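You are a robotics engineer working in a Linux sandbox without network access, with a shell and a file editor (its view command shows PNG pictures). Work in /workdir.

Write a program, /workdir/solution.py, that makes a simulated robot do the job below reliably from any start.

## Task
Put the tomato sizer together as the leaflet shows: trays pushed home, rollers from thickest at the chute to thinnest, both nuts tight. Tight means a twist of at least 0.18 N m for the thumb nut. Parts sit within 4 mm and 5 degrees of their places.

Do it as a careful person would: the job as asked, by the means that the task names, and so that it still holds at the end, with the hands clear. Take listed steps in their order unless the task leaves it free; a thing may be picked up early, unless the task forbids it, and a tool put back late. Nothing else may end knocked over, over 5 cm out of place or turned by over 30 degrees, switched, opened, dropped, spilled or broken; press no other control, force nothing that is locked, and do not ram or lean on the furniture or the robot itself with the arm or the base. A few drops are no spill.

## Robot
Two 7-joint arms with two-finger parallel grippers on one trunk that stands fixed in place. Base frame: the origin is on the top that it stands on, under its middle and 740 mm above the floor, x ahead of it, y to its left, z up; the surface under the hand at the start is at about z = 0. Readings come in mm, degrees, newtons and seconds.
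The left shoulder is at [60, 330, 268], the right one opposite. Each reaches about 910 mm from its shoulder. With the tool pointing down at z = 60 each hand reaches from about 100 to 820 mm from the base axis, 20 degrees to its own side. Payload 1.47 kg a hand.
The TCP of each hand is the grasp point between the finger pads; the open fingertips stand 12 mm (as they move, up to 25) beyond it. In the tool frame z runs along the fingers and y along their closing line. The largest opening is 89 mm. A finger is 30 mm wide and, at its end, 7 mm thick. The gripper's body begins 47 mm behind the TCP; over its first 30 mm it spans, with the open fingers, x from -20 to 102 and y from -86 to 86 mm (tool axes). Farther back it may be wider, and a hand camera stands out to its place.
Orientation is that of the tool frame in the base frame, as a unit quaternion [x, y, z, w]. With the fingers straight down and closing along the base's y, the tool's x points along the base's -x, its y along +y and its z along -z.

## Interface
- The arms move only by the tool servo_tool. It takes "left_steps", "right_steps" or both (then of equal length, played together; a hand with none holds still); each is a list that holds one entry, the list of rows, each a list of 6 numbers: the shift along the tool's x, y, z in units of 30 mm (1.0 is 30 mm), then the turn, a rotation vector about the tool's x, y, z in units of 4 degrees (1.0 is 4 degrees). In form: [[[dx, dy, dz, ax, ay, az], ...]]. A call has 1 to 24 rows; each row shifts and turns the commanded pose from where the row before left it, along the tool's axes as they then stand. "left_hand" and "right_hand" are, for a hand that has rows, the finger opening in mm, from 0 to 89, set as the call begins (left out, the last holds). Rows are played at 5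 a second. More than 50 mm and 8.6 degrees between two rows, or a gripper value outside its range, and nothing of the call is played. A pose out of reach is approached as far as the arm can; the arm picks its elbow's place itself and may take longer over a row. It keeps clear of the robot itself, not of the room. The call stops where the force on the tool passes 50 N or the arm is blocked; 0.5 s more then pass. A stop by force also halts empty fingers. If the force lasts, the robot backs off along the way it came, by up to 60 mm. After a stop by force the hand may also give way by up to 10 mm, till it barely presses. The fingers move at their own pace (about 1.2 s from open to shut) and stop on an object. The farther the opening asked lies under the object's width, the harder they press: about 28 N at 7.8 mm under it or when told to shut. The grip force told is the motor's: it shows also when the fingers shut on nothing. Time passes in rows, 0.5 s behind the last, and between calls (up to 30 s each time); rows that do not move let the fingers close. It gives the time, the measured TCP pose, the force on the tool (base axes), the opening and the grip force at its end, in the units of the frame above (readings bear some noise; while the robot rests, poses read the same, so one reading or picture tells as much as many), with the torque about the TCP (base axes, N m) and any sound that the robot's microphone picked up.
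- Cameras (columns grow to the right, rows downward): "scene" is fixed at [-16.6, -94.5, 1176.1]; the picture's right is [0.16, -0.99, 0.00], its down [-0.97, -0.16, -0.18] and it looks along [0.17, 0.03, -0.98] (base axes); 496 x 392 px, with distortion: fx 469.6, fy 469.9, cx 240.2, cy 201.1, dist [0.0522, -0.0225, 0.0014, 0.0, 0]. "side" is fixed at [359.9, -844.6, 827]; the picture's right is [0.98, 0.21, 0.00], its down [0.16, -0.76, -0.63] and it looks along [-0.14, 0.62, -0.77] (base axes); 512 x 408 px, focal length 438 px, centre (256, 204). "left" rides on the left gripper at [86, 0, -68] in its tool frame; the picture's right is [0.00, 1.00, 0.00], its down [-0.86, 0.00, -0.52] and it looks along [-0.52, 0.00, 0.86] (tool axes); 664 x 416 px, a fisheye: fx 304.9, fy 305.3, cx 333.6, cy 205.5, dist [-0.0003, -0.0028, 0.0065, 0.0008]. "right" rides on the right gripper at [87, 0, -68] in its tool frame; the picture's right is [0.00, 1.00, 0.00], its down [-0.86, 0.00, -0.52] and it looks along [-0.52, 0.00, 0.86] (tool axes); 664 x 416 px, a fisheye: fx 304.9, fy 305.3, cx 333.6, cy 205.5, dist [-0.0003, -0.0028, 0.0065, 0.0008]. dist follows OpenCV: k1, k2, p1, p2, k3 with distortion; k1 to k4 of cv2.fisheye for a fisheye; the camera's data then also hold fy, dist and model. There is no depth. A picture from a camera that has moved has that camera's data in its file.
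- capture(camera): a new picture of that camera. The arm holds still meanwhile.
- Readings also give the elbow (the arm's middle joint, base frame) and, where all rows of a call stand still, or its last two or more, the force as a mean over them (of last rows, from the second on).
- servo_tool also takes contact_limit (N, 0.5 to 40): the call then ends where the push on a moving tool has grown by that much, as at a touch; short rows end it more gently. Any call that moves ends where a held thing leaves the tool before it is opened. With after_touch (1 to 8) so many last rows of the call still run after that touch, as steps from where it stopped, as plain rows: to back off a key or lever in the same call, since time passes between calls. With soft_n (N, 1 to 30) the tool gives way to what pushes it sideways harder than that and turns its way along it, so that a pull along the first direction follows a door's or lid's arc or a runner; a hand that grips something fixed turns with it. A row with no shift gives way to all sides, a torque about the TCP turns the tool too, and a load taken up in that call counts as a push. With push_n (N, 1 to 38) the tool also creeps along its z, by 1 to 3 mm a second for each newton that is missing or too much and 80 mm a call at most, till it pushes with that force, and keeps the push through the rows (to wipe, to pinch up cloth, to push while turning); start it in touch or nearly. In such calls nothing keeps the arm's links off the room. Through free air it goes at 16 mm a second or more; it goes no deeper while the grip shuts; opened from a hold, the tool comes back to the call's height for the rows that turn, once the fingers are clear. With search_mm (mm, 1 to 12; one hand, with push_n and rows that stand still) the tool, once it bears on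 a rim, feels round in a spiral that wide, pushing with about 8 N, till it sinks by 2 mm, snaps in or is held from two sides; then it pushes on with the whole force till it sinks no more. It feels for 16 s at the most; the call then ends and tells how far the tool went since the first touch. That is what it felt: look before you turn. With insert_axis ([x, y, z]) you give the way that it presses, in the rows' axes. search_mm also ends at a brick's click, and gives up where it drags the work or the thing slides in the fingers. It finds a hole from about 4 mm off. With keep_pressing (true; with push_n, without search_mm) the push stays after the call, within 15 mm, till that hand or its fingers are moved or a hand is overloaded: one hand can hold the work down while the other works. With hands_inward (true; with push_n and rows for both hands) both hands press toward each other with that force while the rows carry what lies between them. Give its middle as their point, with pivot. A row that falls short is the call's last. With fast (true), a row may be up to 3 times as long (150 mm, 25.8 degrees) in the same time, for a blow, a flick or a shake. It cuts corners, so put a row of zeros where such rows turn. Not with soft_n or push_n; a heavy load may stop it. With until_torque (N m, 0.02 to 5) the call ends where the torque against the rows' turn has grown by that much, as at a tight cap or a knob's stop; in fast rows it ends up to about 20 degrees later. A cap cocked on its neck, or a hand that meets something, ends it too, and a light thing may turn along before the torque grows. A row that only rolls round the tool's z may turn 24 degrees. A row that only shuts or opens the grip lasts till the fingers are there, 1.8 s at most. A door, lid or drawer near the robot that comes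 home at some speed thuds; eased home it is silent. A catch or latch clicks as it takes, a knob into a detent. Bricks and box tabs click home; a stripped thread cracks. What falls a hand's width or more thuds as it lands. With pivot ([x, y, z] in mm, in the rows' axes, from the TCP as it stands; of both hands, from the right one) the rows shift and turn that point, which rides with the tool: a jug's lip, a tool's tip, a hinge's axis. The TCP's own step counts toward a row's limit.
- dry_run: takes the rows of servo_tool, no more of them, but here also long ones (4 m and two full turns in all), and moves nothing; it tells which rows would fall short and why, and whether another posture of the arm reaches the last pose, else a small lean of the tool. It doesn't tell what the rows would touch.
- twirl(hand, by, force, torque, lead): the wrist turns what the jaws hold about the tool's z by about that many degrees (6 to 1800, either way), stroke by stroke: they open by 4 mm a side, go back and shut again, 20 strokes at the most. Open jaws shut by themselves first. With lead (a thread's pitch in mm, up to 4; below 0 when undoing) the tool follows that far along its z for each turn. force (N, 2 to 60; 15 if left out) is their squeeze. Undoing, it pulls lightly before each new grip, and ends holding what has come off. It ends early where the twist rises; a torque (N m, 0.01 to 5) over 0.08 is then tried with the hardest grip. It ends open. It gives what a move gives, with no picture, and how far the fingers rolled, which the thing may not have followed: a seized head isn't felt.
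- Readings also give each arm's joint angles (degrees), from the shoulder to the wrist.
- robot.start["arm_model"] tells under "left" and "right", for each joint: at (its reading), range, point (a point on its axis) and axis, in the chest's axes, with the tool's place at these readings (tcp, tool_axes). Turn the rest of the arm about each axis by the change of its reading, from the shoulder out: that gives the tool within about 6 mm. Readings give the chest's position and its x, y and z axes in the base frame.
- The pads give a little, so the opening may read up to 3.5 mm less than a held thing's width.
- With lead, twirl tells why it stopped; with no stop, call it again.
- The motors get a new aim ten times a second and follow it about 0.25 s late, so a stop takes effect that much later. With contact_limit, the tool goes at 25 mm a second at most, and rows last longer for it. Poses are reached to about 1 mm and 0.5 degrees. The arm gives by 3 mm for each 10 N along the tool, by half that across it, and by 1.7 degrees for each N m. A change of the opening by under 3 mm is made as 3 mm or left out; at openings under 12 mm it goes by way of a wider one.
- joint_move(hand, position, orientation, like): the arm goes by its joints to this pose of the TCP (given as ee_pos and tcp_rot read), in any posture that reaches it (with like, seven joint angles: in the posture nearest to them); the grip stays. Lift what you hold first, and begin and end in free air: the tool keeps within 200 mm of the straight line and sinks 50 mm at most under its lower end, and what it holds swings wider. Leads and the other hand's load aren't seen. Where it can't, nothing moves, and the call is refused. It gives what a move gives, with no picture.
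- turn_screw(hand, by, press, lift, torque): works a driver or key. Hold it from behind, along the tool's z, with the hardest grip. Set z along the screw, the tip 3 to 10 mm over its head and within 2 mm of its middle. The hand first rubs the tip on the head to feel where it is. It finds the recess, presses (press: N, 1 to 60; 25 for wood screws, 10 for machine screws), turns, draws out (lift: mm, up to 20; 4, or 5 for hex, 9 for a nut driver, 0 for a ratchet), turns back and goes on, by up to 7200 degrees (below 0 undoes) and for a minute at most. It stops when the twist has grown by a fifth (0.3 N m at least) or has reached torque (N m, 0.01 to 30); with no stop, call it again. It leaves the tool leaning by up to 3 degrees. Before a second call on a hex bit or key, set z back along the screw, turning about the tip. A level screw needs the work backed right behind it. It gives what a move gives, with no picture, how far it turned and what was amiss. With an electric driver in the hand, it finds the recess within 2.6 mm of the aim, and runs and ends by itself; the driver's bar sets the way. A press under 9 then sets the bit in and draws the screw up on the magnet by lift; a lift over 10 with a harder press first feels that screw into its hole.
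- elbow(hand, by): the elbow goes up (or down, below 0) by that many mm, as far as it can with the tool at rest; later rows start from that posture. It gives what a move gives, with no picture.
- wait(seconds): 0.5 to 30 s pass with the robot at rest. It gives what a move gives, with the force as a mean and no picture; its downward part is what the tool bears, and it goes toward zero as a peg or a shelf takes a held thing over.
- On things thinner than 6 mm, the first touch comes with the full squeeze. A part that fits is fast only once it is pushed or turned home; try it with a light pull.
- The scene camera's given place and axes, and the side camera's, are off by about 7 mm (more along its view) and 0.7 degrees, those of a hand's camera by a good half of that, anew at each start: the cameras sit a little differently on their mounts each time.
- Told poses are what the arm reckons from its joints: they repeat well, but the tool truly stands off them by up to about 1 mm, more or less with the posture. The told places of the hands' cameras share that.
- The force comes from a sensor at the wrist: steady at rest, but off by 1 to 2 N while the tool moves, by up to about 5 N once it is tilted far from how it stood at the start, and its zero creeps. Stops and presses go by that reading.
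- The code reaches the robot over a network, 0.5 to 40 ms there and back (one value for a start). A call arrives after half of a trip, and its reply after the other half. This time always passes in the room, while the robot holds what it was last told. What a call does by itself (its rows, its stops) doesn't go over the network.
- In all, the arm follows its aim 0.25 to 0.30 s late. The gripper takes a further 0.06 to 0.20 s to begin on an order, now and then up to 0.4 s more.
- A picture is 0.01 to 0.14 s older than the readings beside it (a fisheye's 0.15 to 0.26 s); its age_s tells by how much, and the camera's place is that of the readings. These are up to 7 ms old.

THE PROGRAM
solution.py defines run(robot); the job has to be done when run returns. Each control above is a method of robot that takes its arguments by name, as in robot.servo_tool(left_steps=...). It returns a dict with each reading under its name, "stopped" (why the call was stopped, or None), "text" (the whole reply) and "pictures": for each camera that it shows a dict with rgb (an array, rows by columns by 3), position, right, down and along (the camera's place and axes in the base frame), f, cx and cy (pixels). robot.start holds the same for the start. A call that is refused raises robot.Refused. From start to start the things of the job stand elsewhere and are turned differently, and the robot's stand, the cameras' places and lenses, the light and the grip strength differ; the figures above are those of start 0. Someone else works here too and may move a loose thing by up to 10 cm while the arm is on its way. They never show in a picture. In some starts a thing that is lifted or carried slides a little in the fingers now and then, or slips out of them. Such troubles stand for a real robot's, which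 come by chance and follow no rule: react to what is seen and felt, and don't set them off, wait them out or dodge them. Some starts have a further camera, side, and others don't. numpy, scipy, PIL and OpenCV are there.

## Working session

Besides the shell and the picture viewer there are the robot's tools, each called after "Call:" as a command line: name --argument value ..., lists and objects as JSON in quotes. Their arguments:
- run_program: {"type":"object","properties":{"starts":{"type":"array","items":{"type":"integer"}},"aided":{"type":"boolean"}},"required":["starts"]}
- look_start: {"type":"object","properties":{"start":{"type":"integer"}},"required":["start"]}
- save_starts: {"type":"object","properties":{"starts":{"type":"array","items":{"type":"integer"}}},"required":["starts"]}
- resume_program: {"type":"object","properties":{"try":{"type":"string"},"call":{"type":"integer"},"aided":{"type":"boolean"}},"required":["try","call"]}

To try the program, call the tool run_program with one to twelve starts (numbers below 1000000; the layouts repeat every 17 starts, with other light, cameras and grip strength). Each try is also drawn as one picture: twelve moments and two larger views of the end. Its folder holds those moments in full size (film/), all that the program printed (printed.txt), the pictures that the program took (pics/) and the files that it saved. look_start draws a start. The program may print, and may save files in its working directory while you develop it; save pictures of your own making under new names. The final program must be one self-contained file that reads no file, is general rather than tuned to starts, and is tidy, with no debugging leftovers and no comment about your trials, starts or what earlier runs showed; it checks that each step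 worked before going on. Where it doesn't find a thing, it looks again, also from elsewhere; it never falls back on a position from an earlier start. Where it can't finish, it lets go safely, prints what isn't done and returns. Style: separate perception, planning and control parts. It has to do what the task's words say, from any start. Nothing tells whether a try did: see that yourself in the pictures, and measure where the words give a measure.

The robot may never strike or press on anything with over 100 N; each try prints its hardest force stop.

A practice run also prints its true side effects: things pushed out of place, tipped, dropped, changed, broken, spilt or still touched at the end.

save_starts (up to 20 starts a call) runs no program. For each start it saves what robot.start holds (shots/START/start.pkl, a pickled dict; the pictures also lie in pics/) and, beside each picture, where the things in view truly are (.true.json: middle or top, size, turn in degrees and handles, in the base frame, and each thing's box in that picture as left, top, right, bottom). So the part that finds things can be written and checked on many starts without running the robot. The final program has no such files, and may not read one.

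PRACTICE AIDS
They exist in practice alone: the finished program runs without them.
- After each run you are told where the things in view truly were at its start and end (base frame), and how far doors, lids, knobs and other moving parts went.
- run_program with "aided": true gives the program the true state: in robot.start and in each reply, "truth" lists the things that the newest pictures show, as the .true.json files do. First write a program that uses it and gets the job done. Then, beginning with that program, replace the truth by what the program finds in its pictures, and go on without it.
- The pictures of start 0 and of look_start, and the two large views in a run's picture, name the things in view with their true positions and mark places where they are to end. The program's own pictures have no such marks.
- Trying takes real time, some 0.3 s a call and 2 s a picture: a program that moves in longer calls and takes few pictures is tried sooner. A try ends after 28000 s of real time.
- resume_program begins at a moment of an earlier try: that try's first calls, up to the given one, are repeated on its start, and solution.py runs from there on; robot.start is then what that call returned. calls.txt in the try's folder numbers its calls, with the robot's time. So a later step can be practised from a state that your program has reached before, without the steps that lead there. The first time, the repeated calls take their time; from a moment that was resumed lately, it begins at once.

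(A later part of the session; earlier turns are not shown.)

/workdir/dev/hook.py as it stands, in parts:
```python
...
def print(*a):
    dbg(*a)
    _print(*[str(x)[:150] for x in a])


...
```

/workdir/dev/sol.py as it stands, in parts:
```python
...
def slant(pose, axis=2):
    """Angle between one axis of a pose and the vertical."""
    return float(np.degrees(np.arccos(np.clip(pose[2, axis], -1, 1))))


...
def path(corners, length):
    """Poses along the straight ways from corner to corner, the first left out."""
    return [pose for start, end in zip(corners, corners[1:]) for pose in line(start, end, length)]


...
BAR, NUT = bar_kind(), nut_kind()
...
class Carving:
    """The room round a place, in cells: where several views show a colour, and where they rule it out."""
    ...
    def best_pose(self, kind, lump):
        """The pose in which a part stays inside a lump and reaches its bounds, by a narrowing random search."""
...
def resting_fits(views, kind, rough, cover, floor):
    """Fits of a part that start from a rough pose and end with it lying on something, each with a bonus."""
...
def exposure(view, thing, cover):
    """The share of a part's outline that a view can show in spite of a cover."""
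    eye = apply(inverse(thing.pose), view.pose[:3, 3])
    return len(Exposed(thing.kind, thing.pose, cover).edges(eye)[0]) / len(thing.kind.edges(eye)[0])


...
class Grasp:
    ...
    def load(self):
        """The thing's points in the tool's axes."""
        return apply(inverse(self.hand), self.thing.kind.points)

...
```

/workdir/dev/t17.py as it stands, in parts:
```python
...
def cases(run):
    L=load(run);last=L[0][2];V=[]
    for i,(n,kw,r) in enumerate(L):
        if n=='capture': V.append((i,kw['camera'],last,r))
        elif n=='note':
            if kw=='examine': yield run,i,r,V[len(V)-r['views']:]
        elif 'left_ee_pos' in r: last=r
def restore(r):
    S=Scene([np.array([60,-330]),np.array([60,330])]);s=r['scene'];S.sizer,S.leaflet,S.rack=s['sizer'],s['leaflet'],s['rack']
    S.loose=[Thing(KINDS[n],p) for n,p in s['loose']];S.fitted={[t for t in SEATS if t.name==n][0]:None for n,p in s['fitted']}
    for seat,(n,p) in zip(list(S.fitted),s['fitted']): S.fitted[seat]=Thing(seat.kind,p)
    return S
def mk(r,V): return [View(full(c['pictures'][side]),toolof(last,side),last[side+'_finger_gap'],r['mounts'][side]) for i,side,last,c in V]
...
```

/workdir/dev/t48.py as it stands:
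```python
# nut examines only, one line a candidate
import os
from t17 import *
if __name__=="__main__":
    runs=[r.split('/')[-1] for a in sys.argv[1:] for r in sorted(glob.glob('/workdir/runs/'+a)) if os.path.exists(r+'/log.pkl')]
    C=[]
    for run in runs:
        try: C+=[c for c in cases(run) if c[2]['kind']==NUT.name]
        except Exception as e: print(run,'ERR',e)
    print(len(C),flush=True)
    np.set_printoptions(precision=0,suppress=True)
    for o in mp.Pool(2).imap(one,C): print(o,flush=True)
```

```bash
cd /workdir/dev && OMP_NUM_THREADS=1 timeout 560 python t48.py '037*' 2>&1 | cut -c1-170; cat t29.py
```

```text
26
037_start73 15 thumb nut 7s OK truth []
        3 225 [367. 179.  35.] [369. 174.  35.] 171 24.9 0.23 0.14 1.0 [0.64, 0.6, 0.56] [(0.28, 171), (0.25, 72), (0.24, 58), (0.22, 11)]
        3 144 [347. 248.  14.] [349. 247.  15.] 91 1.3 0.91 0.37 1.0 [0.87, 0.75, 0.57] [(1.06, 91), (1.05, 90), (0.6, 160), (0.58, 90)]
037_start73 33 thumb nut 6s OK truth []
        3 147 [369. 179.  35.] [368. 181.  36.] 95 21.4 0.29 0.2 1.0 [0.8, 0.62, 0.43] [(0.37, 95), (0.32, 80), (0.3, 169), (0.29, 125)]
        3 145 [350. 249.  15.] [349. 248.  15.] 91 1.4 1.0 0.34 1.0 [0.87, 0.75, 0.57] [(1.14, 91), (1.09, 90), (1.08, 90), (0.61, 45)]
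037_start73 51 thumb nut 5s OK truth []
        3 231 [368. 181.  40.] [369. 174.  37.] 173 26.5 0.36 0.25 1.0 [0.76, 0.61, 0.48] [(0.46, 173), (0.44, 87), (0.36, 94), (0.35, 123)]
        3 141 [350. 249.  15.] [349. 247.  14.] 90 0.0 0.87 0.5 1.0 [0.85, 0.72, 0.59] [(1.15, 90), (1.09, 91), (0.61, 44), (0.58, 90)]
037_start73 77 thumb nut 6s NONE truth []
        3 223 [368. 180.  41.] [364. 185.  41.] 89 27.7 0.34 0.17 1.0 [0.89, 0.83, 0.45] [(0.41, 89), (0.35, 91), (0.35, 87), (0.34, 87)]
        3 121 [328. 115.  13.] [329. 118.   8.] 180 -0.0 0.5 0.15 1.0 [0.26, 0.35, 0.27] [(0.64, 180), (0.52, 180), (0.48, 46), (0.44, 44)]
037_start73 92 thumb nut 10s NONE truth []
        3 337 [392. 180.  62.] [395. 176.  64.] 97 49.1 0.27 0.12 1.0 [0.67, 0.38, 0.65] [(0.32, 97), (0.28, 88), (0.27, 55), (0.22, 144)]
        3 100 [332.  89.  17.] [325.  87.  37.] 85 23.5 0.26 0.28 1.0 [0.98, 0.34, 0.96] [(0.37, 85)]
        3 82 [440. 103.  54.] [432. 102.  54.] 126 37.6 0.24 0.21 1.0 [0.48, 0.33, 0.19] [(0.32, 126), (0.2, 107), (0.19, 88)]
037_start73 109 thumb nut 3s NONE truth []
        3 107 [391. 169.  73.] [391. 161.  68.] 88 54.4 0.14 0.38 1.0 [0.71, 1.0, 0.23] [(0.29, 88), (0.28, 107), (0.27, 135), (0.25, 42)]
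037_start73 125 thumb nut 4s OK truth []
        3 465 [361. 187.  38.] [363. 175.  38.] 95 24.1 0.32 0.5 1.0 [0.86, 0.92, 0.82] [(0.52, 95), (0.47, 89), (0.33, 97), (0.32, 167)]
        3 71 [297. 246.  13.] [296. 251.  14.] 174 4.2 1.0 1.0 1.0 [0.31, 0.31, 0.06] [(1.4, 174), (1.2, 47), (1.13, 131), (1.05, 180)]
037_start73 151 thumb nut 1s NONE truth []

037_start73 179 thumb nut 7s OK truth []
        3 213 [442. 365.  12.] [441. 364.   9.] 180 0.0 0.79 0.52 1.0 [1.0, 1.0, 1.0] [(1.08, 180), (0.97, 0), (0.96, 0), (0.57, 90)]
        3 102 [435. 200.  52.] [439. 203.  52.] 87 38.5 0.48 0.25 1.0 [1.0, 1.0, 0.72] [(0.58, 87), (0.4, 144), (0.39, 38), (0.33, 83)]
        3 87 [367. 195.  49.] [365. 168.  43.] 89 29.2 0.6 0.5 1.0 [0.54, 0.44, 0.0] [(0.8, 89), (0.55, 106), (0.48, 81), (0.39, 114)]
037_start73 207 thumb nut 5s OK truth []
        3 193 [475. 402.  16.] [475. 401.  14.] 90 -0.0 0.71 0.23 1.0 [1.0, 1.0, 1.0] [(0.88, 90), (0.5, 90)]
        3 53 [360. 303.  23.] [358. 296.  19.] 118 3.1 1.0 0.5 1.0 [0.36, 0.0, 0.37] [(1.2, 118), (0.96, 66), (0.85, 90), (0.81, 90)]
037_start73 235 thumb nut 8s NONE truth []
        3 258 [366. 176.  38.] [363. 176.  41.] 94 26.5 0.32 0.29 1.0 [0.9, 1.0, 0.38] [(0.44, 94), (0.42, 94), (0.4, 178), (0.32, 1)]
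        3 256 [475. 402.  15.] [476. 402.  14.] 90 -0.0 0.7 0.43 1.0 [1.0, 1.0, 1.0] [(0.96, 90), (0.61, 90)]
        3 139 [330. 134.  28.] [328. 139.  41.] 127 25.2 0.44 0.25 1.0 [0.77, 0.71, 0.67] [(0.54, 127), (0.45, 77), (0.39, 89), (0.35, 147)]
        3 27 [342. 206.  91.] [341. 205.  98.] 97 83.7 0.31 0.31 1.0 [1.0, 1.0, 1.0] [(0.43, 97), (0.42, 149), (0.4, 82), (0.38, 91)]
037_start73 250 thumb nut 6s OK truth []
        3 196 [476. 402.  16.] [476. 401.  13.] 90 0.0 0.7 0.23 1.0 [1.0, 1.0, 1.0] [(0.88, 90), (0.46, 90)]
        3 60 [358. 300.  20.] [359. 294.  19.] 118 2.9 1.0 0.5 1.0 [0.36, 0.09, 0.38] [(1.2, 141), (1.2, 118), (1.2, 39), (1.17, 64)]
037_start73 278 thumb nut 9s NONE truth []
        3 254 [366. 175.  41.] [365. 177.  51.] 85 36.8 0.41 0.25 1.0 [0.66, 0.48, 0.29] [(0.51, 85), (0.42, 96), (0.31, 28), (0.28, 125)]
        3 243 [474. 401.  16.] [476. 401.  13.] 90 0.0 0.69 0.37 1.0 [1.0, 1.0, 1.0] [(0.92, 90), (0.63, 90), (0.62, 90), (0.59, 0)]
        3 148 [326. 132.  26.] [328. 136.  34.] 48 21.2 0.46 0.45 1.0 [0.8, 0.7, 0.64] [(0.64, 48), (0.59, 84), (0.43, 42), (0.39, 136)]
037_start73 293 thumb nut 7s NONE truth []
        3 196 [475. 401.  15.] [475. 402.  14.] 90 0.0 0.75 0.28 1.0 [1.0, 1.0, 1.0] [(0.94, 90), (0.58, 90), (0.5, 90), (0.45, 90)]
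        3 27 [357. 300.  18.] [356. 298.  18.] 63 4.4 1.0 0.5 1.0 [0.22, 0.0, 0.22] [(1.2, 63), (1.17, 120), (1.02, 144), (1.02, 107)]
        3 26 [442. 233.  56.] [440. 206.  26.] 89 12.4 0.48 0.42 1.0 [1.0, 1.0, 1.0] [(0.64, 89)]
037_start73 310 thumb nut 3s NONE truth []
        3 119 [392. 168.  75.] [392. 166.  78.] 114 62.1 0.25 0.1 1.0 [0.81, 0.72, 0.37] [(0.29, 114), (0.27, 15), (0.25, 117), (0.25, 82)]
037_start73 326 thumb nut 6s NONE truth []
        3 378 [361. 185.  39.] [362. 178.  44.] 94 29.9 0.33 0.52 1.0 [0.9, 0.96, 0.9] [(0.54, 94), (0.52, 88), (0.41, 87), (0.3, 13)]
        3 59 [111. 396. 127.] [115. 397. 130.] 88 116.5 0.6 0.17 1.0 [1.0, 1.0, 0.71] [(0.67, 88), (0.5, 112), (0.49, 162), (0.43, 70)]
037_start73 341 thumb nut 8s NONE truth []
        3 215 [398. 180.  56.] [413. 190.  47.] 47 34.7 0.47 0.0 1.0 [0.37, 0.0, 0.21] [(0.47, 47), (0.36, 59), (0.29, 134), (0.29, 107)]
        3 105 [332.  88.  17.] [323.  85.  36.] 23 25.3 0.3 0.28 1.0 [1.0, 0.58, 1.0] [(0.41, 23)]
        3 85 [438. 103.  55.] [428. 100.  59.] 76 45.1 0.4 0.2 1.0 [0.7, 0.46, 0.62] [(0.48, 76), (0.29, 96), (0.28, 128)]
037_start73 360 thumb nut 10s NONE truth []
        3 591 [410. 161.  84.] [413. 159.  84.] 81 69.7 0.44 0.23 1.0 [0.79, 1.0, 0.52] [(0.53, 81), (0.35, 97), (0.33, 9), (0.3, 87)]
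        3 129 [366.  40.  68.] [370.  42.  70.] 99 55.1 0.35 0.28 1.0 [0.8, 0.5, 0.82] [(0.46, 99), (0.41, 136), (0.41, 114), (0.41, 61)]
037_start73 381 thumb nut 3s NONE truth []
        3 38 [357.   2.  52.] [375. -14.  72.] 88 58.3 0.16 0.22 1.0 [0.94, 0.96, 0.73] [(0.25, 88)]
037_start73 404 thumb nut 3s NONE truth []
        3 58 [435. -52.  19.] [437. -52.  14.] 90 -0.0 0.28 0.07 1.0 [0.25, 0.0, 0.57] [(0.39, 90), (0.38, 0), (0.36, 33), (0.32, 90)]
037_start73 438 thumb nut 0s NONE truth []

037_start73 444 thumb nut 0s NONE truth []

037_start73 464 thumb nut 8s NONE truth []
        3 111 [363.  44.  68.] [369.  41.  69.] 119 53.3 0.23 0.28 1.0 [0.62, 0.9, 0.6] [(0.34, 119), (0.27, 62), (0.25, 10)]
        3 52 [365. -50.  26.] [370. -52.  25.] 147 10.8 0.14 0.3 1.0 [0.42, 0.23, 0.73] [(0.26, 147), (0.13, 60)]
        3 36 [358. 103.  64.] [368.  97.  71.] 59 57.7 0.44 0.3 1.0 [0.43, 0.58, 0.45] [(0.56, 59)]
037_start73 489 thumb nut 3s NONE truth []

037_start73 518 thumb nut 9s NONE truth []

037_start73 541 thumb nut 3s NONE truth []
        3 28 [  90. -387.    8.] [  85. -382.    8.] 0 -0.0 0.24 0.5 1.0 [0.44, 0.44, 0.43] [(0.52, 0), (0.36, 90)]
# zoomed pictures that show a base point best: RUN first x y z
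from h import *
ims=[]
for a in sys.argv[1:]:
    run,first,*p=a.split(':');p=np.array(p,float);C=[]
    for i,c,last,make,_,truth in shots(run):
        if i>int(first) and c in('left','right'):
            eye=(toolof(last,c)@HAND_CAMERA);q=apply(inverse(eye),p)
            if q[2]>0.85*np.linalg.norm(q) and all(np.linalg.norm(eye[:3,3]-e)>60 for _,_,_,e in C): C.append((np.linalg.norm(q),i,make,eye[:3,3]))
    for d,i,make,_ in sorted(C,key=lambda c:c[0])[:4]:
        v=make();w=int(60*v.scale(p));im=np.ascontiguousarray(bgr(v));c=v.project(p[None])[0].astype(int)
        im=cv2.copyMakeBorder(im,w,w,w,w,0)[c[1]:c[1]+2*w,c[0]:c[0]+2*w];im=cv2.resize(im,(280,280),interpolation=cv2.INTER_CUBIC);im=np.clip(255*(im/255.)**.6,0,255).astype(np.uint8)
        cv2.putText(im,f'{run[4:]} {i}',(5,270),0,.5,(0,255,255),1);ims.append(im)
mont(ims,4,'/workdir/v/m1.png')
```

```bash
cd /workdir/dev && cat > t49.py <<'E'
# table of all nut candidates
import os
from t17 import *
def cand(c):
    run,i,r,V=c;sol.dbg=lambda *a:0
    S=restore(r);views=mk(r,V);kind=NUT;rows=[]
    if len(views)<2: return rows
    cover=S.cover('black');carving=Carving(views,'black',r['target'],cover)
    T=[np.array(x['centre']) for v in V for x in v[3].get('truth') or [] if x['name'].split()[-1]=='nut']
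    aided=any(v[3].get('truth') for v in V)
    for lump in carving.lumps:
        rough=carving.best_pose(kind,lump)
        fits=list(resting_fits(views,kind,rough,cover,0.0))
        _,b=max(fits,key=lambda e:e[0]+e[1].merit,default=(0,None))
        if b: rows.append(dict(run=run,i=i,lump=int(lump.sum()),pose=b.pose,mid=b.middle,slant=slant(b.pose),low=b.lowest,support=b.support,marked=b.marked,shown=b.shown,expo=[exposure(v,b,cover) for v in views],aided=aided,err=min([np.linalg.norm(t-b.middle) for t in T],default=999)))
    return rows
if __name__=="__main__":
    runs=[r.split('/')[-1] for a in sys.argv[1:] for r in sorted(glob.glob('/workdir/runs/'+a)) if os.path.exists(r+'/log.pkl')]
    R=[]
    with mp.Pool(2) as P:
        for run in runs:
            try: C=[c for c in cases(run) if c[2]['kind']==NUT.name]
            except Exception as e: print(run,'ERR',e);continue
            for rows in P.imap(cand,C): R+=rows
            print(run,len(C),len(R),flush=True);pickle.dump(R,open('nutcands.pkl','wb'))
E
OMP_NUM_THREADS=1 python t49.py '029*' '03*' > t49.out 2>&1; tail -2 t49.out
```

```text
Still running in the background as job /tmp/bash_jobs.1000/bc639c9448e6 (pid 12995).
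```

```bash
cd /workdir && sed -n 1,330p src/f_job.py
```

```text
class Job:
    """Finds the things, then fits one part after the other and checks each."""
    SURVEY = ((-170, -280), (90, -280), (90, 300), (-130, 300))
    SWEEP = ((-200, 0), (-60, -440), (170, -440), (0, -220), (0, 220), (200, 380), (-250, 180),
             (-250, -180), (-60, 430), (110, 0), (-250, -420), (-250, 400))
    ROUND_ABOUT = ((0, 30, -30), (-120, -90, -150), (120, 90, 150))
    PARKED_JOINTS = [-75, -15, 0, 115, 0, 80, 0]
    NUT_TORQUE = 0.3
    MOST_MOVES, MOST_SETBACKS = 60, 9

    def __init__(self, robot):
        self.robot = robot
        self.arms = [Arm(robot, side) for side in ("right", "left")]
        self.scene = Scene([arm.shoulder for arm in self.arms])
        self.planner = Planner(self.scene)
        self.held, self.jammed, self.shifted = None, set(), []

    @property
    def fitters(self):
        """The arms that have their own fix on the sizer."""
        return [arm for arm in self.arms if arm.sizer is not None]

    def waiting(self, seats=SEATS):
        return [seat for seat in seats if seat not in self.scene.fitted]

    def due(self):
        """The empty seats of the first step that isn't finished."""
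        return next(filter(None, map(self.waiting, STEPS)), [])

    # ---- moving about

    def way_to(self, arm, target, grasp=None):
        return self.planner.route(arm, arm.aim, target, grasp, arm.roll)

    def park(self, arm):
        """Brings an arm up and out of the way, into its plain posture."""
        if arm.parked:
            return
        spot = from_polar(arm, [330, -75 * arm.sign, 320, -180, 0, 0])
        above = shift(z=max(0.0, 320 - arm.aim[2, 3])) @ arm.aim
        try:
            arm.follow(self.way_to(arm, spot) or line(arm.aim, above, 40) + line(above, spot, 40), OPEN)
        except Setback:
            arm.rise(max(0.0, 350 - arm.pose[2, 3]))
            if arm.pose[2, 3] < 250:
                raise
        if distance(arm.pose, spot) > 10 or np.abs(arm.joints - self.PARKED_JOINTS).max() > 80:
            arm.untwist(spot, self.PARKED_JOINTS)
            dbg('  untwist', arm.side, arm.joints, arm.reply['stopped'])  # DEV
        arm.parked = True

    def ready(self, arm, target, *legs):
        """The route to target, if the arm can follow it and then the further legs; else None."""
        for other in self.arms:
            if other is not arm or arm.twisted:
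                self.park(other)
        route = self.way_to(arm, target)
        return route if route and arm.reaches(route, *legs) else None

    def view(self, arms, target, reach, pitches=(-25, -10, 10), **options):
        """A picture of a point by one of the hands; None if none of them gets there."""
        for arm, tool in itertools.islice(self.planner.viewpoints(arms, target, reach, pitches, **options), 8):
            route = self.ready(arm, tool)
            if route:
                arm.follow(route, OPEN)
                return arm.look()
        return None

    def views_round(self, arms, target, reach, sides, pitches=(0, -12, 10, -25)):
        views = [self.view(arms, target, reach, pitches, yaws=yaws) for yaws in sides]
        return [view for view in views if view]

    # ---- finding things

    def fixed_views(self):
        for arm in self.arms:
            self.park(arm)
        return [View(self.robot.capture(camera=name)["pictures"][name])
                for name in self.robot.start["pictures"] if name not in ("left", "right")]

    def sizer_views(self):
        """Pictures that may show the sizer: those of the fixed cameras, then more and more from the hands."""
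        yield from self.fixed_views()
        for arm, azimuth in itertools.product(self.arms, (20, -20, 55)):
            tool = from_polar(arm, [300, arm.sign * azimuth, 320, -30 if azimuth > 0 else -330, 0, 0])
            route = self.ready(arm, tool)
            if route:
                arm.follow(route, OPEN)
                yield arm.look()

    def locate_sizer(self):
        for view in self.sizer_views():
            score, pose = find_sizer(view)
            if score > 0.5:
                self.scene.sizer = pose
                return
        raise Stuck("the sizer is nowhere to be seen")

    def locate_leaflet(self):
        for yaws in ((0,), (-25, 25), (-45, 45)):
            view = self.view(self.arms, apply(self.scene.sizer, [190, 0, 130]), 330, (20, 5), yaws=yaws)
            self.scene.leaflet = view and find_leaflet(view, self.scene.sizer)
            if self.scene.leaflet is not None:
                return

    def calibrate(self, arm):
        """Takes the arm's own fix on the sizer, and with it the mount of its camera."""
        views = self.views_round([arm], apply(self.scene.sizer, [0, 0, WALL_TOP]), 220,
                                 ((0, 30, -30), (-90, -60, -120), (90, 60, 120)), (-25, -10, 10))
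        if not views:
            return
        mount = mount_by_fingers(views)
        views = [View(view.picture, view.tool, view.gap, mount) for view in views]
        _, rough = max(map(find_sizer, views), key=lambda found: found[0])
        for notches in (0, 1, -1):
            mount, sizer, support = calibrate(views, rough @ shift(y=notches * (NOTCHES[0] - NOTCHES[1])))
            dbg('calibrate', arm.side, len(views), six_of(sizer), round(support, 2))  # DEV
            if support > 0.72:
                arm.mount, arm.sizer, self.scene.sizer = mount, sizer, sizer
                return

    def inspect(self, target, reach):
        view = self.view(self.fitters, target, reach) or self.view(self.arms, target, reach)
        if view:
            self.scene.notice(view)

    def examine(self, kind, target):
        """Looks at a place from three sides for a part that may lie any way."""
        views = self.views_round(self.fitters, target + [0, 0, 25], 190 + 0.5 * kind.size[0], self.ROUND_ABOUT)
        note('examine', kind=kind.name, target=target, scene=self.scene, views=len(views), mounts={a.side: a.mount for a in self.arms})  # DEV
        thing = len(views) > 1 and self.scene.locate(views, kind, target)
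        if thing:
            self.scene.add(thing)
        for view in views:
            self.scene.notice(view)

    def survey(self):
        self.locate_sizer()
        self.locate_leaflet()
        for arm in sorted(self.arms, key=lambda arm: arm.parked):
            self.calibrate(arm)
        if not self.fitters:
            raise Setback("no hand gets a clear view of the sizer")
        for x, y in self.SURVEY:
            self.inspect(apply(self.scene.sizer, [x, y, 0]), 400)
        dbg('known', len(self.scene.loose), self.scene.leaflet is not None, self.scene.rack_filled)  # DEV

    def follow_leads(self, kind, visited, most):
        """Looks closely at the likeliest places where a missing part's colour was seen."""
        scene = self.scene
        for _ in range(most):
            lead = next((lead for lead in scene.leads(kind)
                         if all(np.linalg.norm(lead - other) > 70 for other in visited)), None)
            if lead is None or not scene.missing(kind):
                return
            dbg('lead', kind.name, lead)  # DEV
            visited.append(lead)
            if kind.colour not in scene.upset:
                self.inspect(lead, 300)
            if scene.missing(kind):
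                self.examine(kind, lead)

    def search(self, kind):
        """Looks for the missing parts of a kind by the hints, then with the fixed cameras.

        While there is none to go on with, it looks all over the table.
        """
        scene, visited = self.scene, []
        self.follow_leads(kind, visited, 2)
        for place in (None, *self.SWEEP):
            if not scene.missing(kind) or place and scene.known(kind):
                return
            scene.hints.clear()
            if place is None:
                for view in self.fixed_views():
                    scene.notice(view)
                for fixture in (scene.rack, scene.sizer) if kind.colour in scene.upset else ():
                    if fixture is not None:
                        scene.hint(kind, fixture[:3, 3])
            else:
                self.inspect(apply(scene.sizer, [*place, 0]), 380)
            self.follow_leads(kind, visited, 3 if place is None else 1)

    def seen_in_seat(self, views, arm, seat):
        """Whether the views show a part in its seat. All but the trays are either home or far from it."""
        scene, home = self.scene, Thing(seat.kind, arm.sizer @ seat.home)
        if not views:
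            return False
        thing = refit(views, home, 4, scene.cover(seat.kind.colour, scene.fitted.get(seat)), (3, 3, 2, 1, 1, 2))
        error = np.linalg.norm(thing.ends - home.ends, axis=1).max()
        dbg('  confirm' if len(views) == 1 else '  review', seat.name, six_of(inverse(home.pose) @ thing.pose), round(error, 1), round(thing.support, 2), round(thing.shown, 2))  # DEV
        return thing.support > 0.45 and error < (4 if seat.kind.family == "tray" and len(views) > 1 else 8)

    def overview(self, arm):
        """Pictures of the sizer from three sides."""
        sides = (0, 20, -20), (-60, -80, -40), (60, 80, 40)
        return self.views_round([arm], apply(arm.sizer, [-20, 0, 50]), 280, sides)

    def review(self):
        """Looks at the sizer and sets right which seats count as filled."""
        scene, due = self.scene, self.due()
        arm = min(self.fitters, key=lambda arm: np.linalg.norm(arm.shoulder - scene.sizer[:2, 3]))
        views = self.overview(arm)
        note('review', side=arm.side, mount=arm.mount, sizer=arm.sizer, scene=scene, views=len(views))  # DEV
        for seat in reversed(SEATS) if len(views) > 1 else ():
            if seat in scene.fitted:
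                if not self.planner.locked(seat) and not self.seen_in_seat(views, arm, seat):
                    print(f"The {seat.name} is out of its place.")
                    self.lose(seat.kind, scene.fitted.pop(seat).middle)
            elif seat in due and seat.kind.family in ("roller", "bar") and scene.missing(seat.kind):
                if self.seen_in_seat(views, arm, seat):
                    scene.fitted[seat] = Thing(seat.kind, arm.sizer @ seat.home)

    def lose(self, kind, point):
        """Notes that a part lies near a point in a way that isn't known."""
        self.scene.upset.add(kind.colour)
        self.scene.hint(kind, point)

    # ---- taking and carrying

    def choose(self, plans):
        """Goes to look at the thing of the first plan that its arm can carry out, and gives that plan."""
        failures = collections.Counter()
        for plan in itertools.islice(plans, 300):
            arm, grasp, tools = plan.arm, plan.grasp, plan.tools()
            above = grasp.before()
            if failures[arm, grasp] > 2 or any(map(arm.shuns, [grasp.tool, above] + tools)):
                continue
            lifted = shift(z=HOVER) @ self.planner.way_out(grasp, grasp.tool)
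            carry = self.planner.route(arm, lifted, tools[0], grasp)
            route = carry and self.ready(arm, above, [grasp.tool, lifted], carry, tools[1:])
            dbg('  try', arm.side, plan.seat.name if plan.seat else 'aside ' + grasp.thing.kind.name, polar(arm, grasp.tool).round(), polar(arm, tools[0]).round(), grasp.opening, bool(carry), bool(route))  # DEV
            if route:
                arm.follow(route, OPEN)
                return plan
            failures[arm, grasp] += 1
            if failures.total() > 80:
                break
        return None

    def aim_at(self, plan):
        """Looks once more from just above the thing and moves the grasp to where it is."""
        arm, grasp, scene = plan.arm, plan.grasp, self.scene
        view, old = arm.look(), grasp.thing
        thing = refit([view], old, 7, scene.cover(old.kind.colour, old))
        dbg('  refit', old.kind.name, six_of(inverse(old.pose) @ thing.pose), round(thing.support, 2), round(thing.shown, 2))  # DEV
        if thing.support < 0.6 and (old.laid_out or scene.gone(view, old)):
            raise Setback(f"the {old.kind.name} isn't where it was")
        if thing.support >= 0.6:
            old.pose = thing.pose
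        old.quality = np.inf
        scene.notice(view)
        if self.planner.room_to_pick(arm, grasp).min() < 0.3:
            raise Setback(f"there is no room to take the {thing.kind.name}")

    def pick(self, plan):
        arm, grasp, thing = plan.arm, plan.grasp, plan.grasp.thing
        try:
            self.aim_at(plan)
            arm.follow(line(arm.aim, grasp.before(HOVER - 12), 3), grasp.opening)
            if arm.move(grasp.tool, 3.5, contact_limit=6):
                if plan.seat or np.linalg.norm((arm.pose - grasp.tool)[:3, 3]) > 5:
                    raise Setback(f"the fingers don't get down to the {thing.kind.name}")
                arm.rise(1.0)
                grasp.hand = inverse(thing.pose) @ arm.aim
            arm.grip(0)
            if not grasp.holds(arm.gap):
                raise Setback(f"the fingers didn't close on the {thing.kind.name}")
            if plan.seat and thing.kind.family != "roller":
                self.check_hold(plan, lifted=False)
        except Setback:
            self.back_off(plan, thing)
            raise
        finally:
            self.scene.forget(thing)
        self.held, arm.dropped = plan, False
        self.lift(plan, thing)

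    def back_off(self, plan, thing):
        """Leaves a part that couldn't be taken, by the way that the hand came."""
        arm, grasp, self.held = plan.arm, plan.grasp, None
        self.lose(thing.kind, thing.middle)
        arm.failed.append(grasp.tool)
        arm.grip(max(arm.gap, grasp.opening))
        if grasp.lengthwise:
            arm.move(grasp.before(), 12)

    def lift(self, plan, thing):
        """Raises the held part from where it lies. One that is caught on something is left there."""
        arm, low = plan.arm, plan.arm.aim
        free = self.planner.way_out(plan.grasp, low)
        if "force" in (arm.play(path([low, free, shift(z=20) @ free], 5), contact_limit=12) or ""):
            arm.move(low, 4, contact_limit=12)
            self.back_off(plan, thing)
            raise Setback(f"the {thing.kind.name} is caught on something")
        arm.follow(line(arm.aim, shift(z=HOVER) @ free, 15))

    def check_hold(self, plan, lifted=True):
        """Measures how the part now sits between the fingers."""
        arm, grasp = plan.arm, plan.grasp
        kind, view = grasp.thing.kind, arm.look()
        guess = arm.pose @ inverse(grasp.hand)
        if not lifted:
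            guess[2, 3] = grasp.thing.pose[2, 3]
        thing = find_in_hand(view, Thing(kind, guess), Cover(self.scene.fixtures()[:2], []), lifted)
        dbg('  hold', six_of(shift(z=-17) @ inverse(arm.pose) @ thing.pose @ grasp.hand @ shift(z=17)), round(thing.support, 2), round(thing.marked, 2))  # DEV
        note('hold', kind=kind.name, side=arm.side, mount=arm.mount, hand=grasp.hand, fitted=thing.pose)  # DEV
        if not grasp.holds(arm.gap) or thing.merit < 0.5 or kind is BAR and thing.marked < 0.35:
            raise Setback(f"the {kind.name} isn't seen as expected between the fingers")
        grasp.hand = inverse(thing.pose) @ arm.pose

    def carry(self, plan):
        route = self.way_to(plan.arm, plan.tools()[0], plan.grasp)
        if not route:
            raise Setback(f"there is no clear way for the {plan.grasp.thing.kind.name}")
        inject(self, plan, route)  # DEV
        plan.arm.follow(route)

    def release(self, plan):
        """Lets go and draws the fingers up along their pads."""
        arm, self.held = plan.arm, None
        arm.grip(plan.grasp.width + slackening(arm.aim))
        clear = shift(*35 * level_axes([0, 0, 0], arm.aim[:3, 1])[:3, 2]) @ arm.aim
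        arm.follow(line(arm.aim, clear, 12) + line(clear, shift(z=HOVER - 35) @ clear, 18))

    def put_down(self, plan):
        """Carries the held part to a free spot and leaves it there."""
        self.carry(plan)
```

```bash
cd /workdir && sed -n 330,592p src/f_job.py
```

```text
        self.carry(plan)
        thing = Thing(plan.grasp.thing.kind, plan.way[-1])
        height = plan.arm.touch_down(plan.tools()[-1], beyond=4.0 * (thing.lowest < 0.1))
        self.release(plan)
        if thing.kind.colour in self.scene.upset or height > 4:
            self.lose(thing.kind, thing.middle)
        else:
            self.scene.add(thing)

    def put_away_held(self):
        """Puts the part in the hand on a free spot."""
        arm, grasp = self.held.arm, self.held.grasp
        self.lift(self.held, self.held.thing())
        grasp.thing.pose = self.held.thing().pose
        for plan in itertools.islice(self.planner.aside(self.fitters, grasp.thing, [grasp], holder=arm), 16):
            route = self.way_to(arm, plan.tools()[0], grasp)
            if route and arm.reaches(route, plan.tools()[1:]):
                return self.put_down(plan)
        raise Stuck(f"there is no free spot for the {grasp.thing.kind.name}")

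    # ---- fitting

    def insert_tray(self, plan):
        """Sets a tray on the plate and slides it part of the way into its bay."""
        arm, (_, low, *inward) = plan.arm, plan.tools()
        height = arm.touch_down(low)
        dbg('  tray height', round(height, 1))  # DEV
        if abs(height) > 3.9:
            raise Setback("the tray didn't come down on the plate")
        for aside, lift in ((0, 0), (1.2, 0), (-1.2, 0), (0, 1.2), (0, -1.2)):
            way = [shift(*arm.sizer[:3, :3] @ [0, aside, height + lift]) @ tool for tool in (low, *inward)]
            arm.move(way[0], 4)
            if not arm.play(path(way, 3), contact_limit=9):
                return
            dbg('  tray blocked', six_of(inverse(inward[-1]) @ arm.pose), arm.force)  # DEV
            passed = [tool for tool in way[1:] if (arm.pose - tool)[:3, 3] @ arm.sizer[:3, 0] > 0]
            if arm.play(path([arm.aim, *passed[::-1], way[0]], 3), contact_limit=20):
                break
        raise Setback("the tray doesn't go into its bay")

    def push_home(self, tray, seat):
        """Pushes a tray that stands in its bay till it meets the back wall. Gives the arm that did it."""
        hitches = 0
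        for arm, gap, (above, start, near, home) in itertools.islice(self.planner.pushes(self.fitters, tray, seat), 24):
            route = self.ready(arm, above, [start, near, home])
            dbg('  push try', arm.side, gap, polar(arm, start).round(), bool(route))  # DEV
            if not route:
                continue
            arm.follow(route, gap)
            if arm.move(start, 3, contact_limit=6):
                arm.missed.append(start)
                arm.move(above, 10)
                hitches += 1
                if hitches < 3:
                    continue
                raise Setback(f"the fingers don't get down in front of the {seat.name}")
            inward = arm.sizer[:3, 0]
            arm.move(near, 4, contact_limit=15)
            for force in (12, 25):
                arm.move(shift(*5 * inward) @ home, 2, contact_limit=force)
                short = (home - arm.pose)[:3, 3] @ inward
                dbg('  push', round(short, 1), arm.force, arm.reply['stopped'])  # DEV
                if short < 1.5:
                    break
            back = shift(*-min(15, np.linalg.norm((arm.aim - start)[:3, 3])) * inward) @ arm.aim
            arm.follow(line(arm.aim, back, 8) + line(back, shift(z=HOVER) @ back, 20))
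            if short < 2.5:
                return arm
            break
        self.jammed.add(seat)
        raise Setback(f"the {seat.name} can't be pushed home")

    def lay_in(self, plan):
        """Lowers a roller into its notches or a bar over its stud and pins."""
        arm, home = plan.arm, plan.tools()[-1]
        height = arm.touch_down(home, force=4)
        dbg('  lay', round(height, 1), arm.force)  # DEV
        if height > 2.5:
            arm.feel(8)
            dbg('  feel', six_of(shift(*-home[:3, 3]) @ arm.pose)[:3], arm.reply['stopped'])  # DEV
        if arm.pose[2, 3] - home[2, 3] > 2.5:
            raise Setback(f"the {plan.seat.name} doesn't go down")

    def start_thread(self, plan):
        """Turns a nut onto its stud till a light pull shows that it has caught."""
        arm, home = plan.arm, plan.tools()[1]
        arm.touch_down(home)
        dbg('  nut touch', round(arm.pose[2, 3] - home[2, 3], 1), arm.force, (arm.pose - home)[:2, 3])  # DEV
        for _ in range(2):
            arm.play([arm.aim @ turn(z=20 * k) for k in range(8)], push_n=5)
            bearing_at = arm.pose[2, 3]  # DEV
            caught = arm.move(shift(z=6) @ arm.aim, 1, contact_limit=4)
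            dbg('  nut start', round(bearing_at - home[2, 3], 1), round(arm.pose[2, 3] - home[2, 3], 1), arm.force, caught)  # DEV
            if caught:
                arm.play([arm.aim] * 2, push_n=3)
                return
            arm.play([arm.aim @ turn(z=-20 * k) for k in range(8)])
            arm.touch_down(home)
            arm.feel(8)
            dbg('  feel', six_of(shift(*-home[:3, 3]) @ arm.pose)[:3], arm.reply['stopped'])  # DEV
        raise Setback(f"the {plan.seat.name} doesn't catch its thread")

    def screw_on(self, plan):
        """Runs a nut down till it is tight on the bar. One that jams in its first turns is taken off again."""
        arm, turned = plan.arm, 0.0
        home = plan.tools()[1]  # DEV
        self.start_thread(plan)
        for _ in range(8):
            stopped = arm.twirl(by=1440, lead=1.0, torque=self.NUT_TORQUE)
            turned += arm.rolled
            dbg('  twirl', (arm.pose - home)[:3, 3], turned, stopped)  # DEV
            if "torque asked" in (stopped or ""):
                if turned > 4 * 360:
                    return
                break
        for _ in range(4):
            if arm.twirl(by=-1440, lead=-1.0, torque=3 * self.NUT_TORQUE) and plan.grasp.holds(arm.gap):
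                break
        raise Setback(f"the {plan.seat.name} didn't turn tight")

    def fit_part(self, plan):
        arm, seat, kind = plan.arm, plan.seat, plan.seat.kind
        self.carry(plan)
        self.check_hold(plan)
        if not fit_for_seating(kind, plan.grasp.hand) or self.planner.room_to_place(plan).min() < -1:
            raise Setback(f"the {kind.name} has slid in the fingers")
        arm.follow(line(arm.aim, plan.tools()[0], 5))
        {"tray": self.insert_tray, "nut": self.screw_on}.get(kind.family, self.lay_in)(plan)
        self.finish(seat, plan.thing(), plan)

    def finish(self, seat, thing, plan=None):
        """Lets go of a part that is in its seat or (a tray) on its way in, and makes sure that it ends up home."""
        try:
            if plan:
                self.release(plan)
            arm = self.push_home(thing, seat) if seat.kind.family == "tray" else plan.arm
            arm.grip(OPEN)
            if not self.seen_in_seat([arm.look()], arm, seat) and not self.seen_in_seat(self.overview(arm), arm, seat):
                raise Setback(f"the {seat.name} isn't seen in its place")
        except Setback:
            self.lose(thing.kind, thing.middle)
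            raise
        self.scene.fitted[seat], self.shifted = Thing(seat.kind, arm.sizer @ seat.home), []

    # ---- the whole job

    def transfers(self, seats):
        """What to do next, in groups by preference: fit a part, clear its way, lay it better, or make room round it."""
        planner, arms, loose = self.planner, self.fitters, self.scene.loose

        def aside(things):
            return (plans for thing in things if not thing.laid_out or self.shifted.count(thing.kind) < 3
                    for plans in planner.ways_aside(arms, thing))

        wanted = [thing for thing in loose if any(thing.kind is seat.kind for seat in seats)]
        in_the_way = [thing for thing in loose if clearances(thing.points, planner.approaches()).min() < 0]
        crowded = [thing.solid for thing in wanted + in_the_way]
        yield from aside(thing for thing in loose if not thing.laid_out and thing.lowest > 1)
        yield planner.to_seats(arms, seats, skews=(0, 3, -3))
        yield from aside(thing for thing in in_the_way if thing.lowest < 5)
        if seats[0].kind.family == "tray":
            yield planner.to_seats(arms, seats, skews=(6, -6, 9, -9))
        yield from aside(thing for thing in in_the_way if thing.lowest >= 5)
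        yield from aside(wanted)
        yield from aside(thing for thing in loose
                         if thing not in wanted and clearances(thing.points, crowded, 50).min() < 50)

    def advance(self):
        """Makes the next move of the first step that isn't finished."""
        seats = self.due()
        for kind in dict.fromkeys(seat.kind for seat in seats):
            if self.scene.missing(kind):
                self.search(kind)
        seats = seats if seats[0].kind.family == "tray" else seats[:1]
        for seat in seats:
            for thing in self.scene.known(seat.kind):
                if thing.kind.family == "tray" and self.planner.in_bay(thing, seat) and seat not in self.jammed:
                    self.scene.forget(thing)
                    return self.finish(seat, thing)
        wanted = [thing for seat in seats for thing in self.scene.known(seat.kind)]
        if not wanted:
            raise Stuck(f"the {seats[0].kind.name} is nowhere to be seen")
        plan = next(filter(None, map(self.choose, self.transfers(seats))), None)
        if not plan:
            for thing in wanted:
                self.scene.forget(thing)
                self.lose(thing.kind, thing.middle)
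            raise Setback(f"no hand can take the {wanted[0].kind.name}")
        dbg('PLAN', plan.seat.name if plan.seat else 'aside', plan.arm.side, plan.arm.reply['time'])  # DEV
        self.pick(plan)
        self.jammed = {seat for seat in self.jammed if seat.kind is not plan.grasp.thing.kind}
        if plan.seat:
            self.fit_part(plan)
        else:
            if plan.grasp.thing.laid_out:
                self.shifted.append(plan.grasp.thing.kind)
            self.put_down(plan)

    def recover(self):
        """Frees the hands after a setback and sees what has become of the part."""
        plan = self.held
        if plan and plan.grasp.holds(plan.arm.gap) and not plan.arm.dropped:
            self.put_away_held()
        elif plan:
            self.held = None
            self.lose(plan.grasp.thing.kind, plan.thing().middle)
            dbg('  LOST at', apply(inverse(self.scene.sizer), plan.arm.pose[:3, 3]), 'from', apply(inverse(self.scene.sizer), plan.grasp.thing.pose[:3, 3]))  # DEV
        for arm in self.arms:
            if not arm.parked:
                if arm.gap > 5:
                    arm.grip(min(OPEN, arm.gap + RELEASE))
                arm.rise(max(0.0, 170 - arm.pose[2, 3]))
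                arm.grip(OPEN)
        if plan and plan.arm.dropped: where(self, plan.grasp.thing.kind)  # DEV
        if self.fitters and self.scene.hints and distance(self.scene.hints[0][1], self.scene.sizer) < 170:
            self.review()

    def assemble(self):
        surveyed, troubled, setbacks = False, False, collections.Counter()
        for _ in range(self.MOST_MOVES):
            try:
                if troubled:
                    self.recover()
                    troubled = False
                if not surveyed:
                    self.survey()
                    surveyed = True
                if self.waiting():
                    self.advance()
                if not self.waiting():
                    self.review()
                    if not self.waiting():
                        return
            except (Setback, self.robot.Refused) as setback:
                setbacks[len(self.scene.fitted)] += 1
                if max(setbacks.values()) > self.MOST_SETBACKS:
                    raise
                print(f"Trying again: {setback}.")
                troubled = True
        raise Stuck("it takes too many tries")

    def withdraw(self):
        """Sets down what is still held, straight below, and parks both arms."""
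        if self.held:
            arm = self.held.arm
            arm.touch_down(shift(z=-arm.pose[2, 3]) @ arm.pose)
            self.release(self.held)
        for arm in self.arms:
            self.park(arm)

    def run(self):
        for task in (self.assemble, self.withdraw):
            try:
                task()
            except Exception as trouble:
                _tb.print_exc(limit=-3 * (not isinstance(trouble, (Stuck, Setback))), file=_sys.stdout)  # DEV
                print(f"Giving up: {trouble}.")
        missing = ", ".join(seat.name for seat in self.waiting())
        print(f"Not done: {missing}." if missing else "The sizer is put together.")


def run(robot):
    Job(robot).run()
```

```bash
cd /workdir/dev && tail -5 t49.out; ls /workdir/runs | grep -c '^029\|^03'; pgrep -f t49.py | head
```

```text
033_start9 6 959
034_start0 0 959
034_start10 5 971
034_start11 39 1028
034_start15 14 1051
62
12998
12999
13000
```

```bash
cd /workdir/dev && cat > t50.py <<'E'
import pickle,numpy as np
R=pickle.load(open('nutcands.pkl','rb'));print(len(R))
np.set_printoptions(precision=2,suppress=True)
def old(r): return r['support']>.75 and r['shown']>.3 and sum(r['expo'])>.6
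# the uncertain zone
Z=[r for r in R if r['support']>0.6 and not (r['support']>0.9 and np.mean(r['expo'])>0.85 and r['low']<1)]
Z.sort(key=lambda r:-r['support']*np.mean(r['expo']))
print(len(Z), 'clear', sum(r['support']>0.9 and np.mean(r['expo'])>0.85 and r['low']<1 for r in R))
for r in Z: print(r['run'][:3]+r['run'][9:],r['i'],r['lump'],np.round(r['mid']).astype(int),round(r['slant']),round(r['low']),'s%.2f m%.2f'%(r['support'],r['marked']),np.array(r['expo']),'%.2f'%(r['support']*np.mean(r['expo'])),'T' if r['err']<8 else '?' if not r['aided'] else '-','A' if old(r) else '')
E
python t50.py | cut -c1-110
```

```text
1144
81 clear 132
0303 1784 189 [564 165  13] 90 0 s0.87 m0.31 [1. 1. 1.] 0.87 T A
0306 727 177 [473 384  14] 90 0 s0.86 m0.50 [1. 1. 1.] 0.86 ? A
02914 549 185 [ 490 -262    8] 180 0 s1.00 m0.50 [0.54 1.   1.  ] 0.85 ? A
02914 805 219 [ 490 -262    9] 180 0 s1.00 m0.88 [0.44 1.   1.  ] 0.81 ? A
02914 838 224 [ 490 -262    8] 180 0 s1.00 m0.80 [0.44 1.   1.  ] 0.81 ? A
0293 619 202 [417  37   8] 180 0 s1.00 m0.78 [1.   1.   0.42] 0.81 T A
02914 871 218 [ 490 -262    9] 180 0 s0.99 m0.82 [0.42 1.   1.  ] 0.80 ? A
03773 179 213 [441 364   9] 180 0 s0.79 m0.52 [1. 1. 1.] 0.79 ? A
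03410 691 214 [ 503 -261   14] 90 0 s0.95 m0.27 [0.82 0.77 0.91] 0.79 T A
0293 717 162 [402 160  13] 90 0 s0.77 m0.42 [1. 1. 1.] 0.77 T A
0327 821 91 [ 377 -112   49] 46 37 s0.81 m0.50 [1.   1.   0.82] 0.76 ? A
03773 293 196 [475 402  14] 90 0 s0.75 m0.28 [1. 1. 1.] 0.75 ? 
03773 33 145 [349 248  15] 91 1 s1.00 m0.34 [0.87 0.75 0.57] 0.73 ? A
0306 608 37 [554 455 135] 169 124 s0.71 m0.50 [1. 1. 1.] 0.71 ? 
03773 207 193 [475 401  14] 90 0 s0.71 m0.23 [1. 1. 1.] 0.71 ? 
0327 428 53 [423 460  26] 33 15 s0.72 m0.25 [0.98 0.98 0.98] 0.70 ? 
03773 250 196 [476 401  13] 90 0 s0.70 m0.23 [1. 1. 1.] 0.70 ? 
03773 235 256 [476 402  14] 90 0 s0.70 m0.43 [1. 1. 1.] 0.70 ? 
03773 278 243 [476 401  13] 90 0 s0.69 m0.37 [1. 1. 1.] 0.69 ? 
03316 332 181 [355 412  36] 96 21 s0.67 m0.24 [1. 1. 1.] 0.67 - 
0342 547 228 [607 302   9] 180 0 s1.00 m0.62 [1. 1. 0.] 0.67 ? A
03773 15 144 [349 247  15] 91 1 s0.91 m0.37 [0.87 0.75 0.57] 0.67 ? A
03411 943 1236 [332  59  90] 107 75 s0.68 m0.30 [0.87 1.   1.  ] 0.65 - 
0303 1723 236 [595  30   9] 180 0 s0.94 m0.62 [0.56 1.   0.5 ] 0.65 T A
0293 439 176 [457  62  15] 119 -1 s0.97 m0.50 [0.62 0.65 0.73] 0.64 T A
0303 1213 145 [604  58   9] 180 0 s0.98 m0.70 [0.49 1.   0.44] 0.63 T A
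03773 51 141 [349 247  14] 90 0 s0.87 m0.50 [0.85 0.72 0.59] 0.62 ? A
0303 653 191 [603  58   9] 180 0 s0.93 m0.79 [0.5  1.   0.46] 0.61 T A
03773 326 59 [115 397 130] 88 117 s0.60 m0.17 [1.   1.   0.71] 0.55 ? 
03012 1505 48 [ 325 -367   36] 55 23 s0.62 m0.25 [1.   1.   0.53] 0.52 - 
0303 602 705 [589  40  14] 90 0 s0.68 m0.05 [0.8  0.79 0.65] 0.51 T 
0327 1245 34 [ 370 -102   84] 70 71 s0.61 m0.16 [0.83 0.77 0.9 ] 0.51 - 
03213 1278 35 [367  60  65] 88 51 s0.64 m0.50 [0.89 0.93 0.49] 0.49 - 
02910 650 325 [ 449 -574   14] 90 0 s0.76 m0.28 [0.56 0.5  0.56] 0.41 - A
0303 573 291 [588  40  15] 159 2 s1.00 m0.45 [0.43 0.53 0.25] 0.41 T A
02914 713 84 [271  27  14] 90 0 s0.61 m0.30 [0.68 0.55 0.56] 0.36 ? 
0327 400 85 [280 143  14] 175 4 s0.96 m0.61 [0.42 0.38 0.33] 0.36 T A
0293 717 63 [365 -24  25] 88 12 s0.63 m0.50 [0.72 0.57 0.31] 0.34 - 
03012 2284 78 [ 364 -332   14] 90 0 s0.63 m0.48 [0.65 0.89 0.  ] 0.32 - 
03012 904 62 [ 328 -423   14] 90 0 s0.62 m0.35 [0.49 0.56 0.4 ] 0.30 - 
03411 521 48 [220  40  14] 90 0 s0.61 m0.05 [0.63 0.6  0.18] 0.28 - 
0303 1498 70 [396 -20  61] 90 47 s0.62 m0.33 [0.53 0.48 0.35] 0.28 - 
0303 602 233 [361 -36  33] 88 20 s0.65 m0.50 [0.87 0.43 0.  ] 0.28 - 
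03773 250 60 [359 294  19] 118 3 s1.00 m0.50 [0.36 0.09 0.38] 0.28 ? A
03213 895 116 [435  55  29] 122 13 s0.60 m0.09 [0.59 0.77 0.  ] 0.27 - 
0325 2230 28 [414 158  59] 91 46 s0.61 m0.91 [0.3 0.  1. ] 0.27 - 
0325 2230 153 [413 158  60] 90 47 s0.61 m0.50 [0.3 0.  1. ] 0.26 - 
0325 401 161 [417 159  58] 90 44 s0.65 m0.50 [0.19 0.   1.  ] 0.26 - 
03212 432 69 [ 432 -441   47] 49 35 s0.66 m0.50 [0.41 0.4  0.33] 0.25 ? 
03773 207 53 [358 296  19] 118 3 s1.00 m0.50 [0.36 0.   0.37] 0.24 ? A
0303 1392 142 [ 328 -116    8] 180 0 s0.62 m0.15 [0.52 0.17 0.46] 0.24 - 
03773 125 71 [296 251  14] 174 4 s1.00 m1.00 [0.31 0.31 0.06] 0.23 ? A
03213 366 40 [383  92  57] 76 43 s0.63 m0.50 [0.4  0.4  0.23] 0.21 - 
0301 605 155 [ 364 -238   38] 92 24 s0.74 m0.29 [0.52 0.35 0.  ] 0.21 - 
03213 1135 78 [382  87  55] 142 40 s0.62 m0.50 [0.24 0.45 0.32] 0.21 - 
03773 179 87 [365 168  43] 89 29 s0.60 m0.50 [0.54 0.44 0.  ] 0.20 ? 
03012 1116 64 [ 433 -437   51] 130 36 s0.72 m0.50 [0.34 0.35 0.11] 0.19 - 
02910 716 211 [ 379 -310   53] 88 40 s0.61 m0.42 [0.4  0.34 0.15] 0.18 - 
0298 360 276 [406 319  36] 51 24 s0.78 m0.50 [0.42 0.11 0.15] 0.17 - A
0339 600 45 [283 197  37] 60 23 s0.62 m0.50 [0.48 0.19 0.17] 0.17 - 
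03213 974 26 [ 345 -171   14] 90 0 s0.75 m0.50 [0.2  0.16 0.31] 0.17 - A
0327 482 37 [425  51  25] 20 15 s0.61 m0.00 [0.38 0.   0.43] 0.17 ? 
0342 778 78 [383 193  47] 137 32 s0.74 m0.50 [0.2  0.37 0.09] 0.16 ? 
0306 691 34 [429  37  17] 108 1 s0.60 m0.59 [0.76 0.04 0.  ] 0.16 ? 
0306 711 44 [380  93  55] 70 41 s0.67 m0.50 [0.25 0.31 0.15] 0.16 ? 
0325 445 39 [347 -70  14] 90 0 s0.65 m0.50 [0.25 0.17 0.28] 0.15 - 
03773 293 27 [356 298  18] 63 4 s1.00 m0.50 [0.22 0.   0.22] 0.15 ? 
0303 869 138 [ 328 -108    8] 180 0 s0.68 m0.30 [0.27 0.1  0.21] 0.13 - 
0298 397 306 [400 320  22] 55 9 s1.00 m0.50 [0.4 0.  0. ] 0.13 ? 
03213 602 36 [379  96  48] 90 34 s0.61 m0.45 [0.2  0.27 0.11] 0.12 - 
0327 2042 34 [382  99  51] 98 37 s0.80 m0.50 [0.23 0.06 0.15] 0.12 - 
0325 1277 180 [435 -37  14] 90 0 s0.69 m0.40 [0.27 0.04 0.19] 0.11 - 
0306 502 49 [384  98  53] 109 37 s0.72 m0.50 [0.18 0.11 0.16] 0.11 ? 
0303 2035 91 [416  -5  52] 93 38 s0.61 m0.08 [0.29 0.   0.21] 0.10 - 
03213 602 62 [383  99  52] 102 37 s0.79 m0.50 [0.19 0.07 0.11] 0.09 - 
03213 862 94 [382 102  53] 98 38 s0.81 m0.50 [0.2  0.   0.12] 0.09 - 
0329 867 87 [43 -2 13] 90 0 s0.67 m0.40 [0.   0.16 0.22] 0.09 - 
0303 1249 48 [ 346 -258   14] 90 0 s0.62 m0.50 [0.16 0.   0.24] 0.08 - 
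0329 559 62 [449 -44  14] 90 0 s0.62 m0.30 [0.18 0.22 0.  ] 0.08 - 
03213 1344 28 [422 101  61] 97 46 s0.72 m0.50 [0.15 0.   0.16] 0.07 - 
03012 800 63 [ 386 -303   48] 94 34 s0.62 m0.50 [0.02 0.   0.17] 0.04 - 
```

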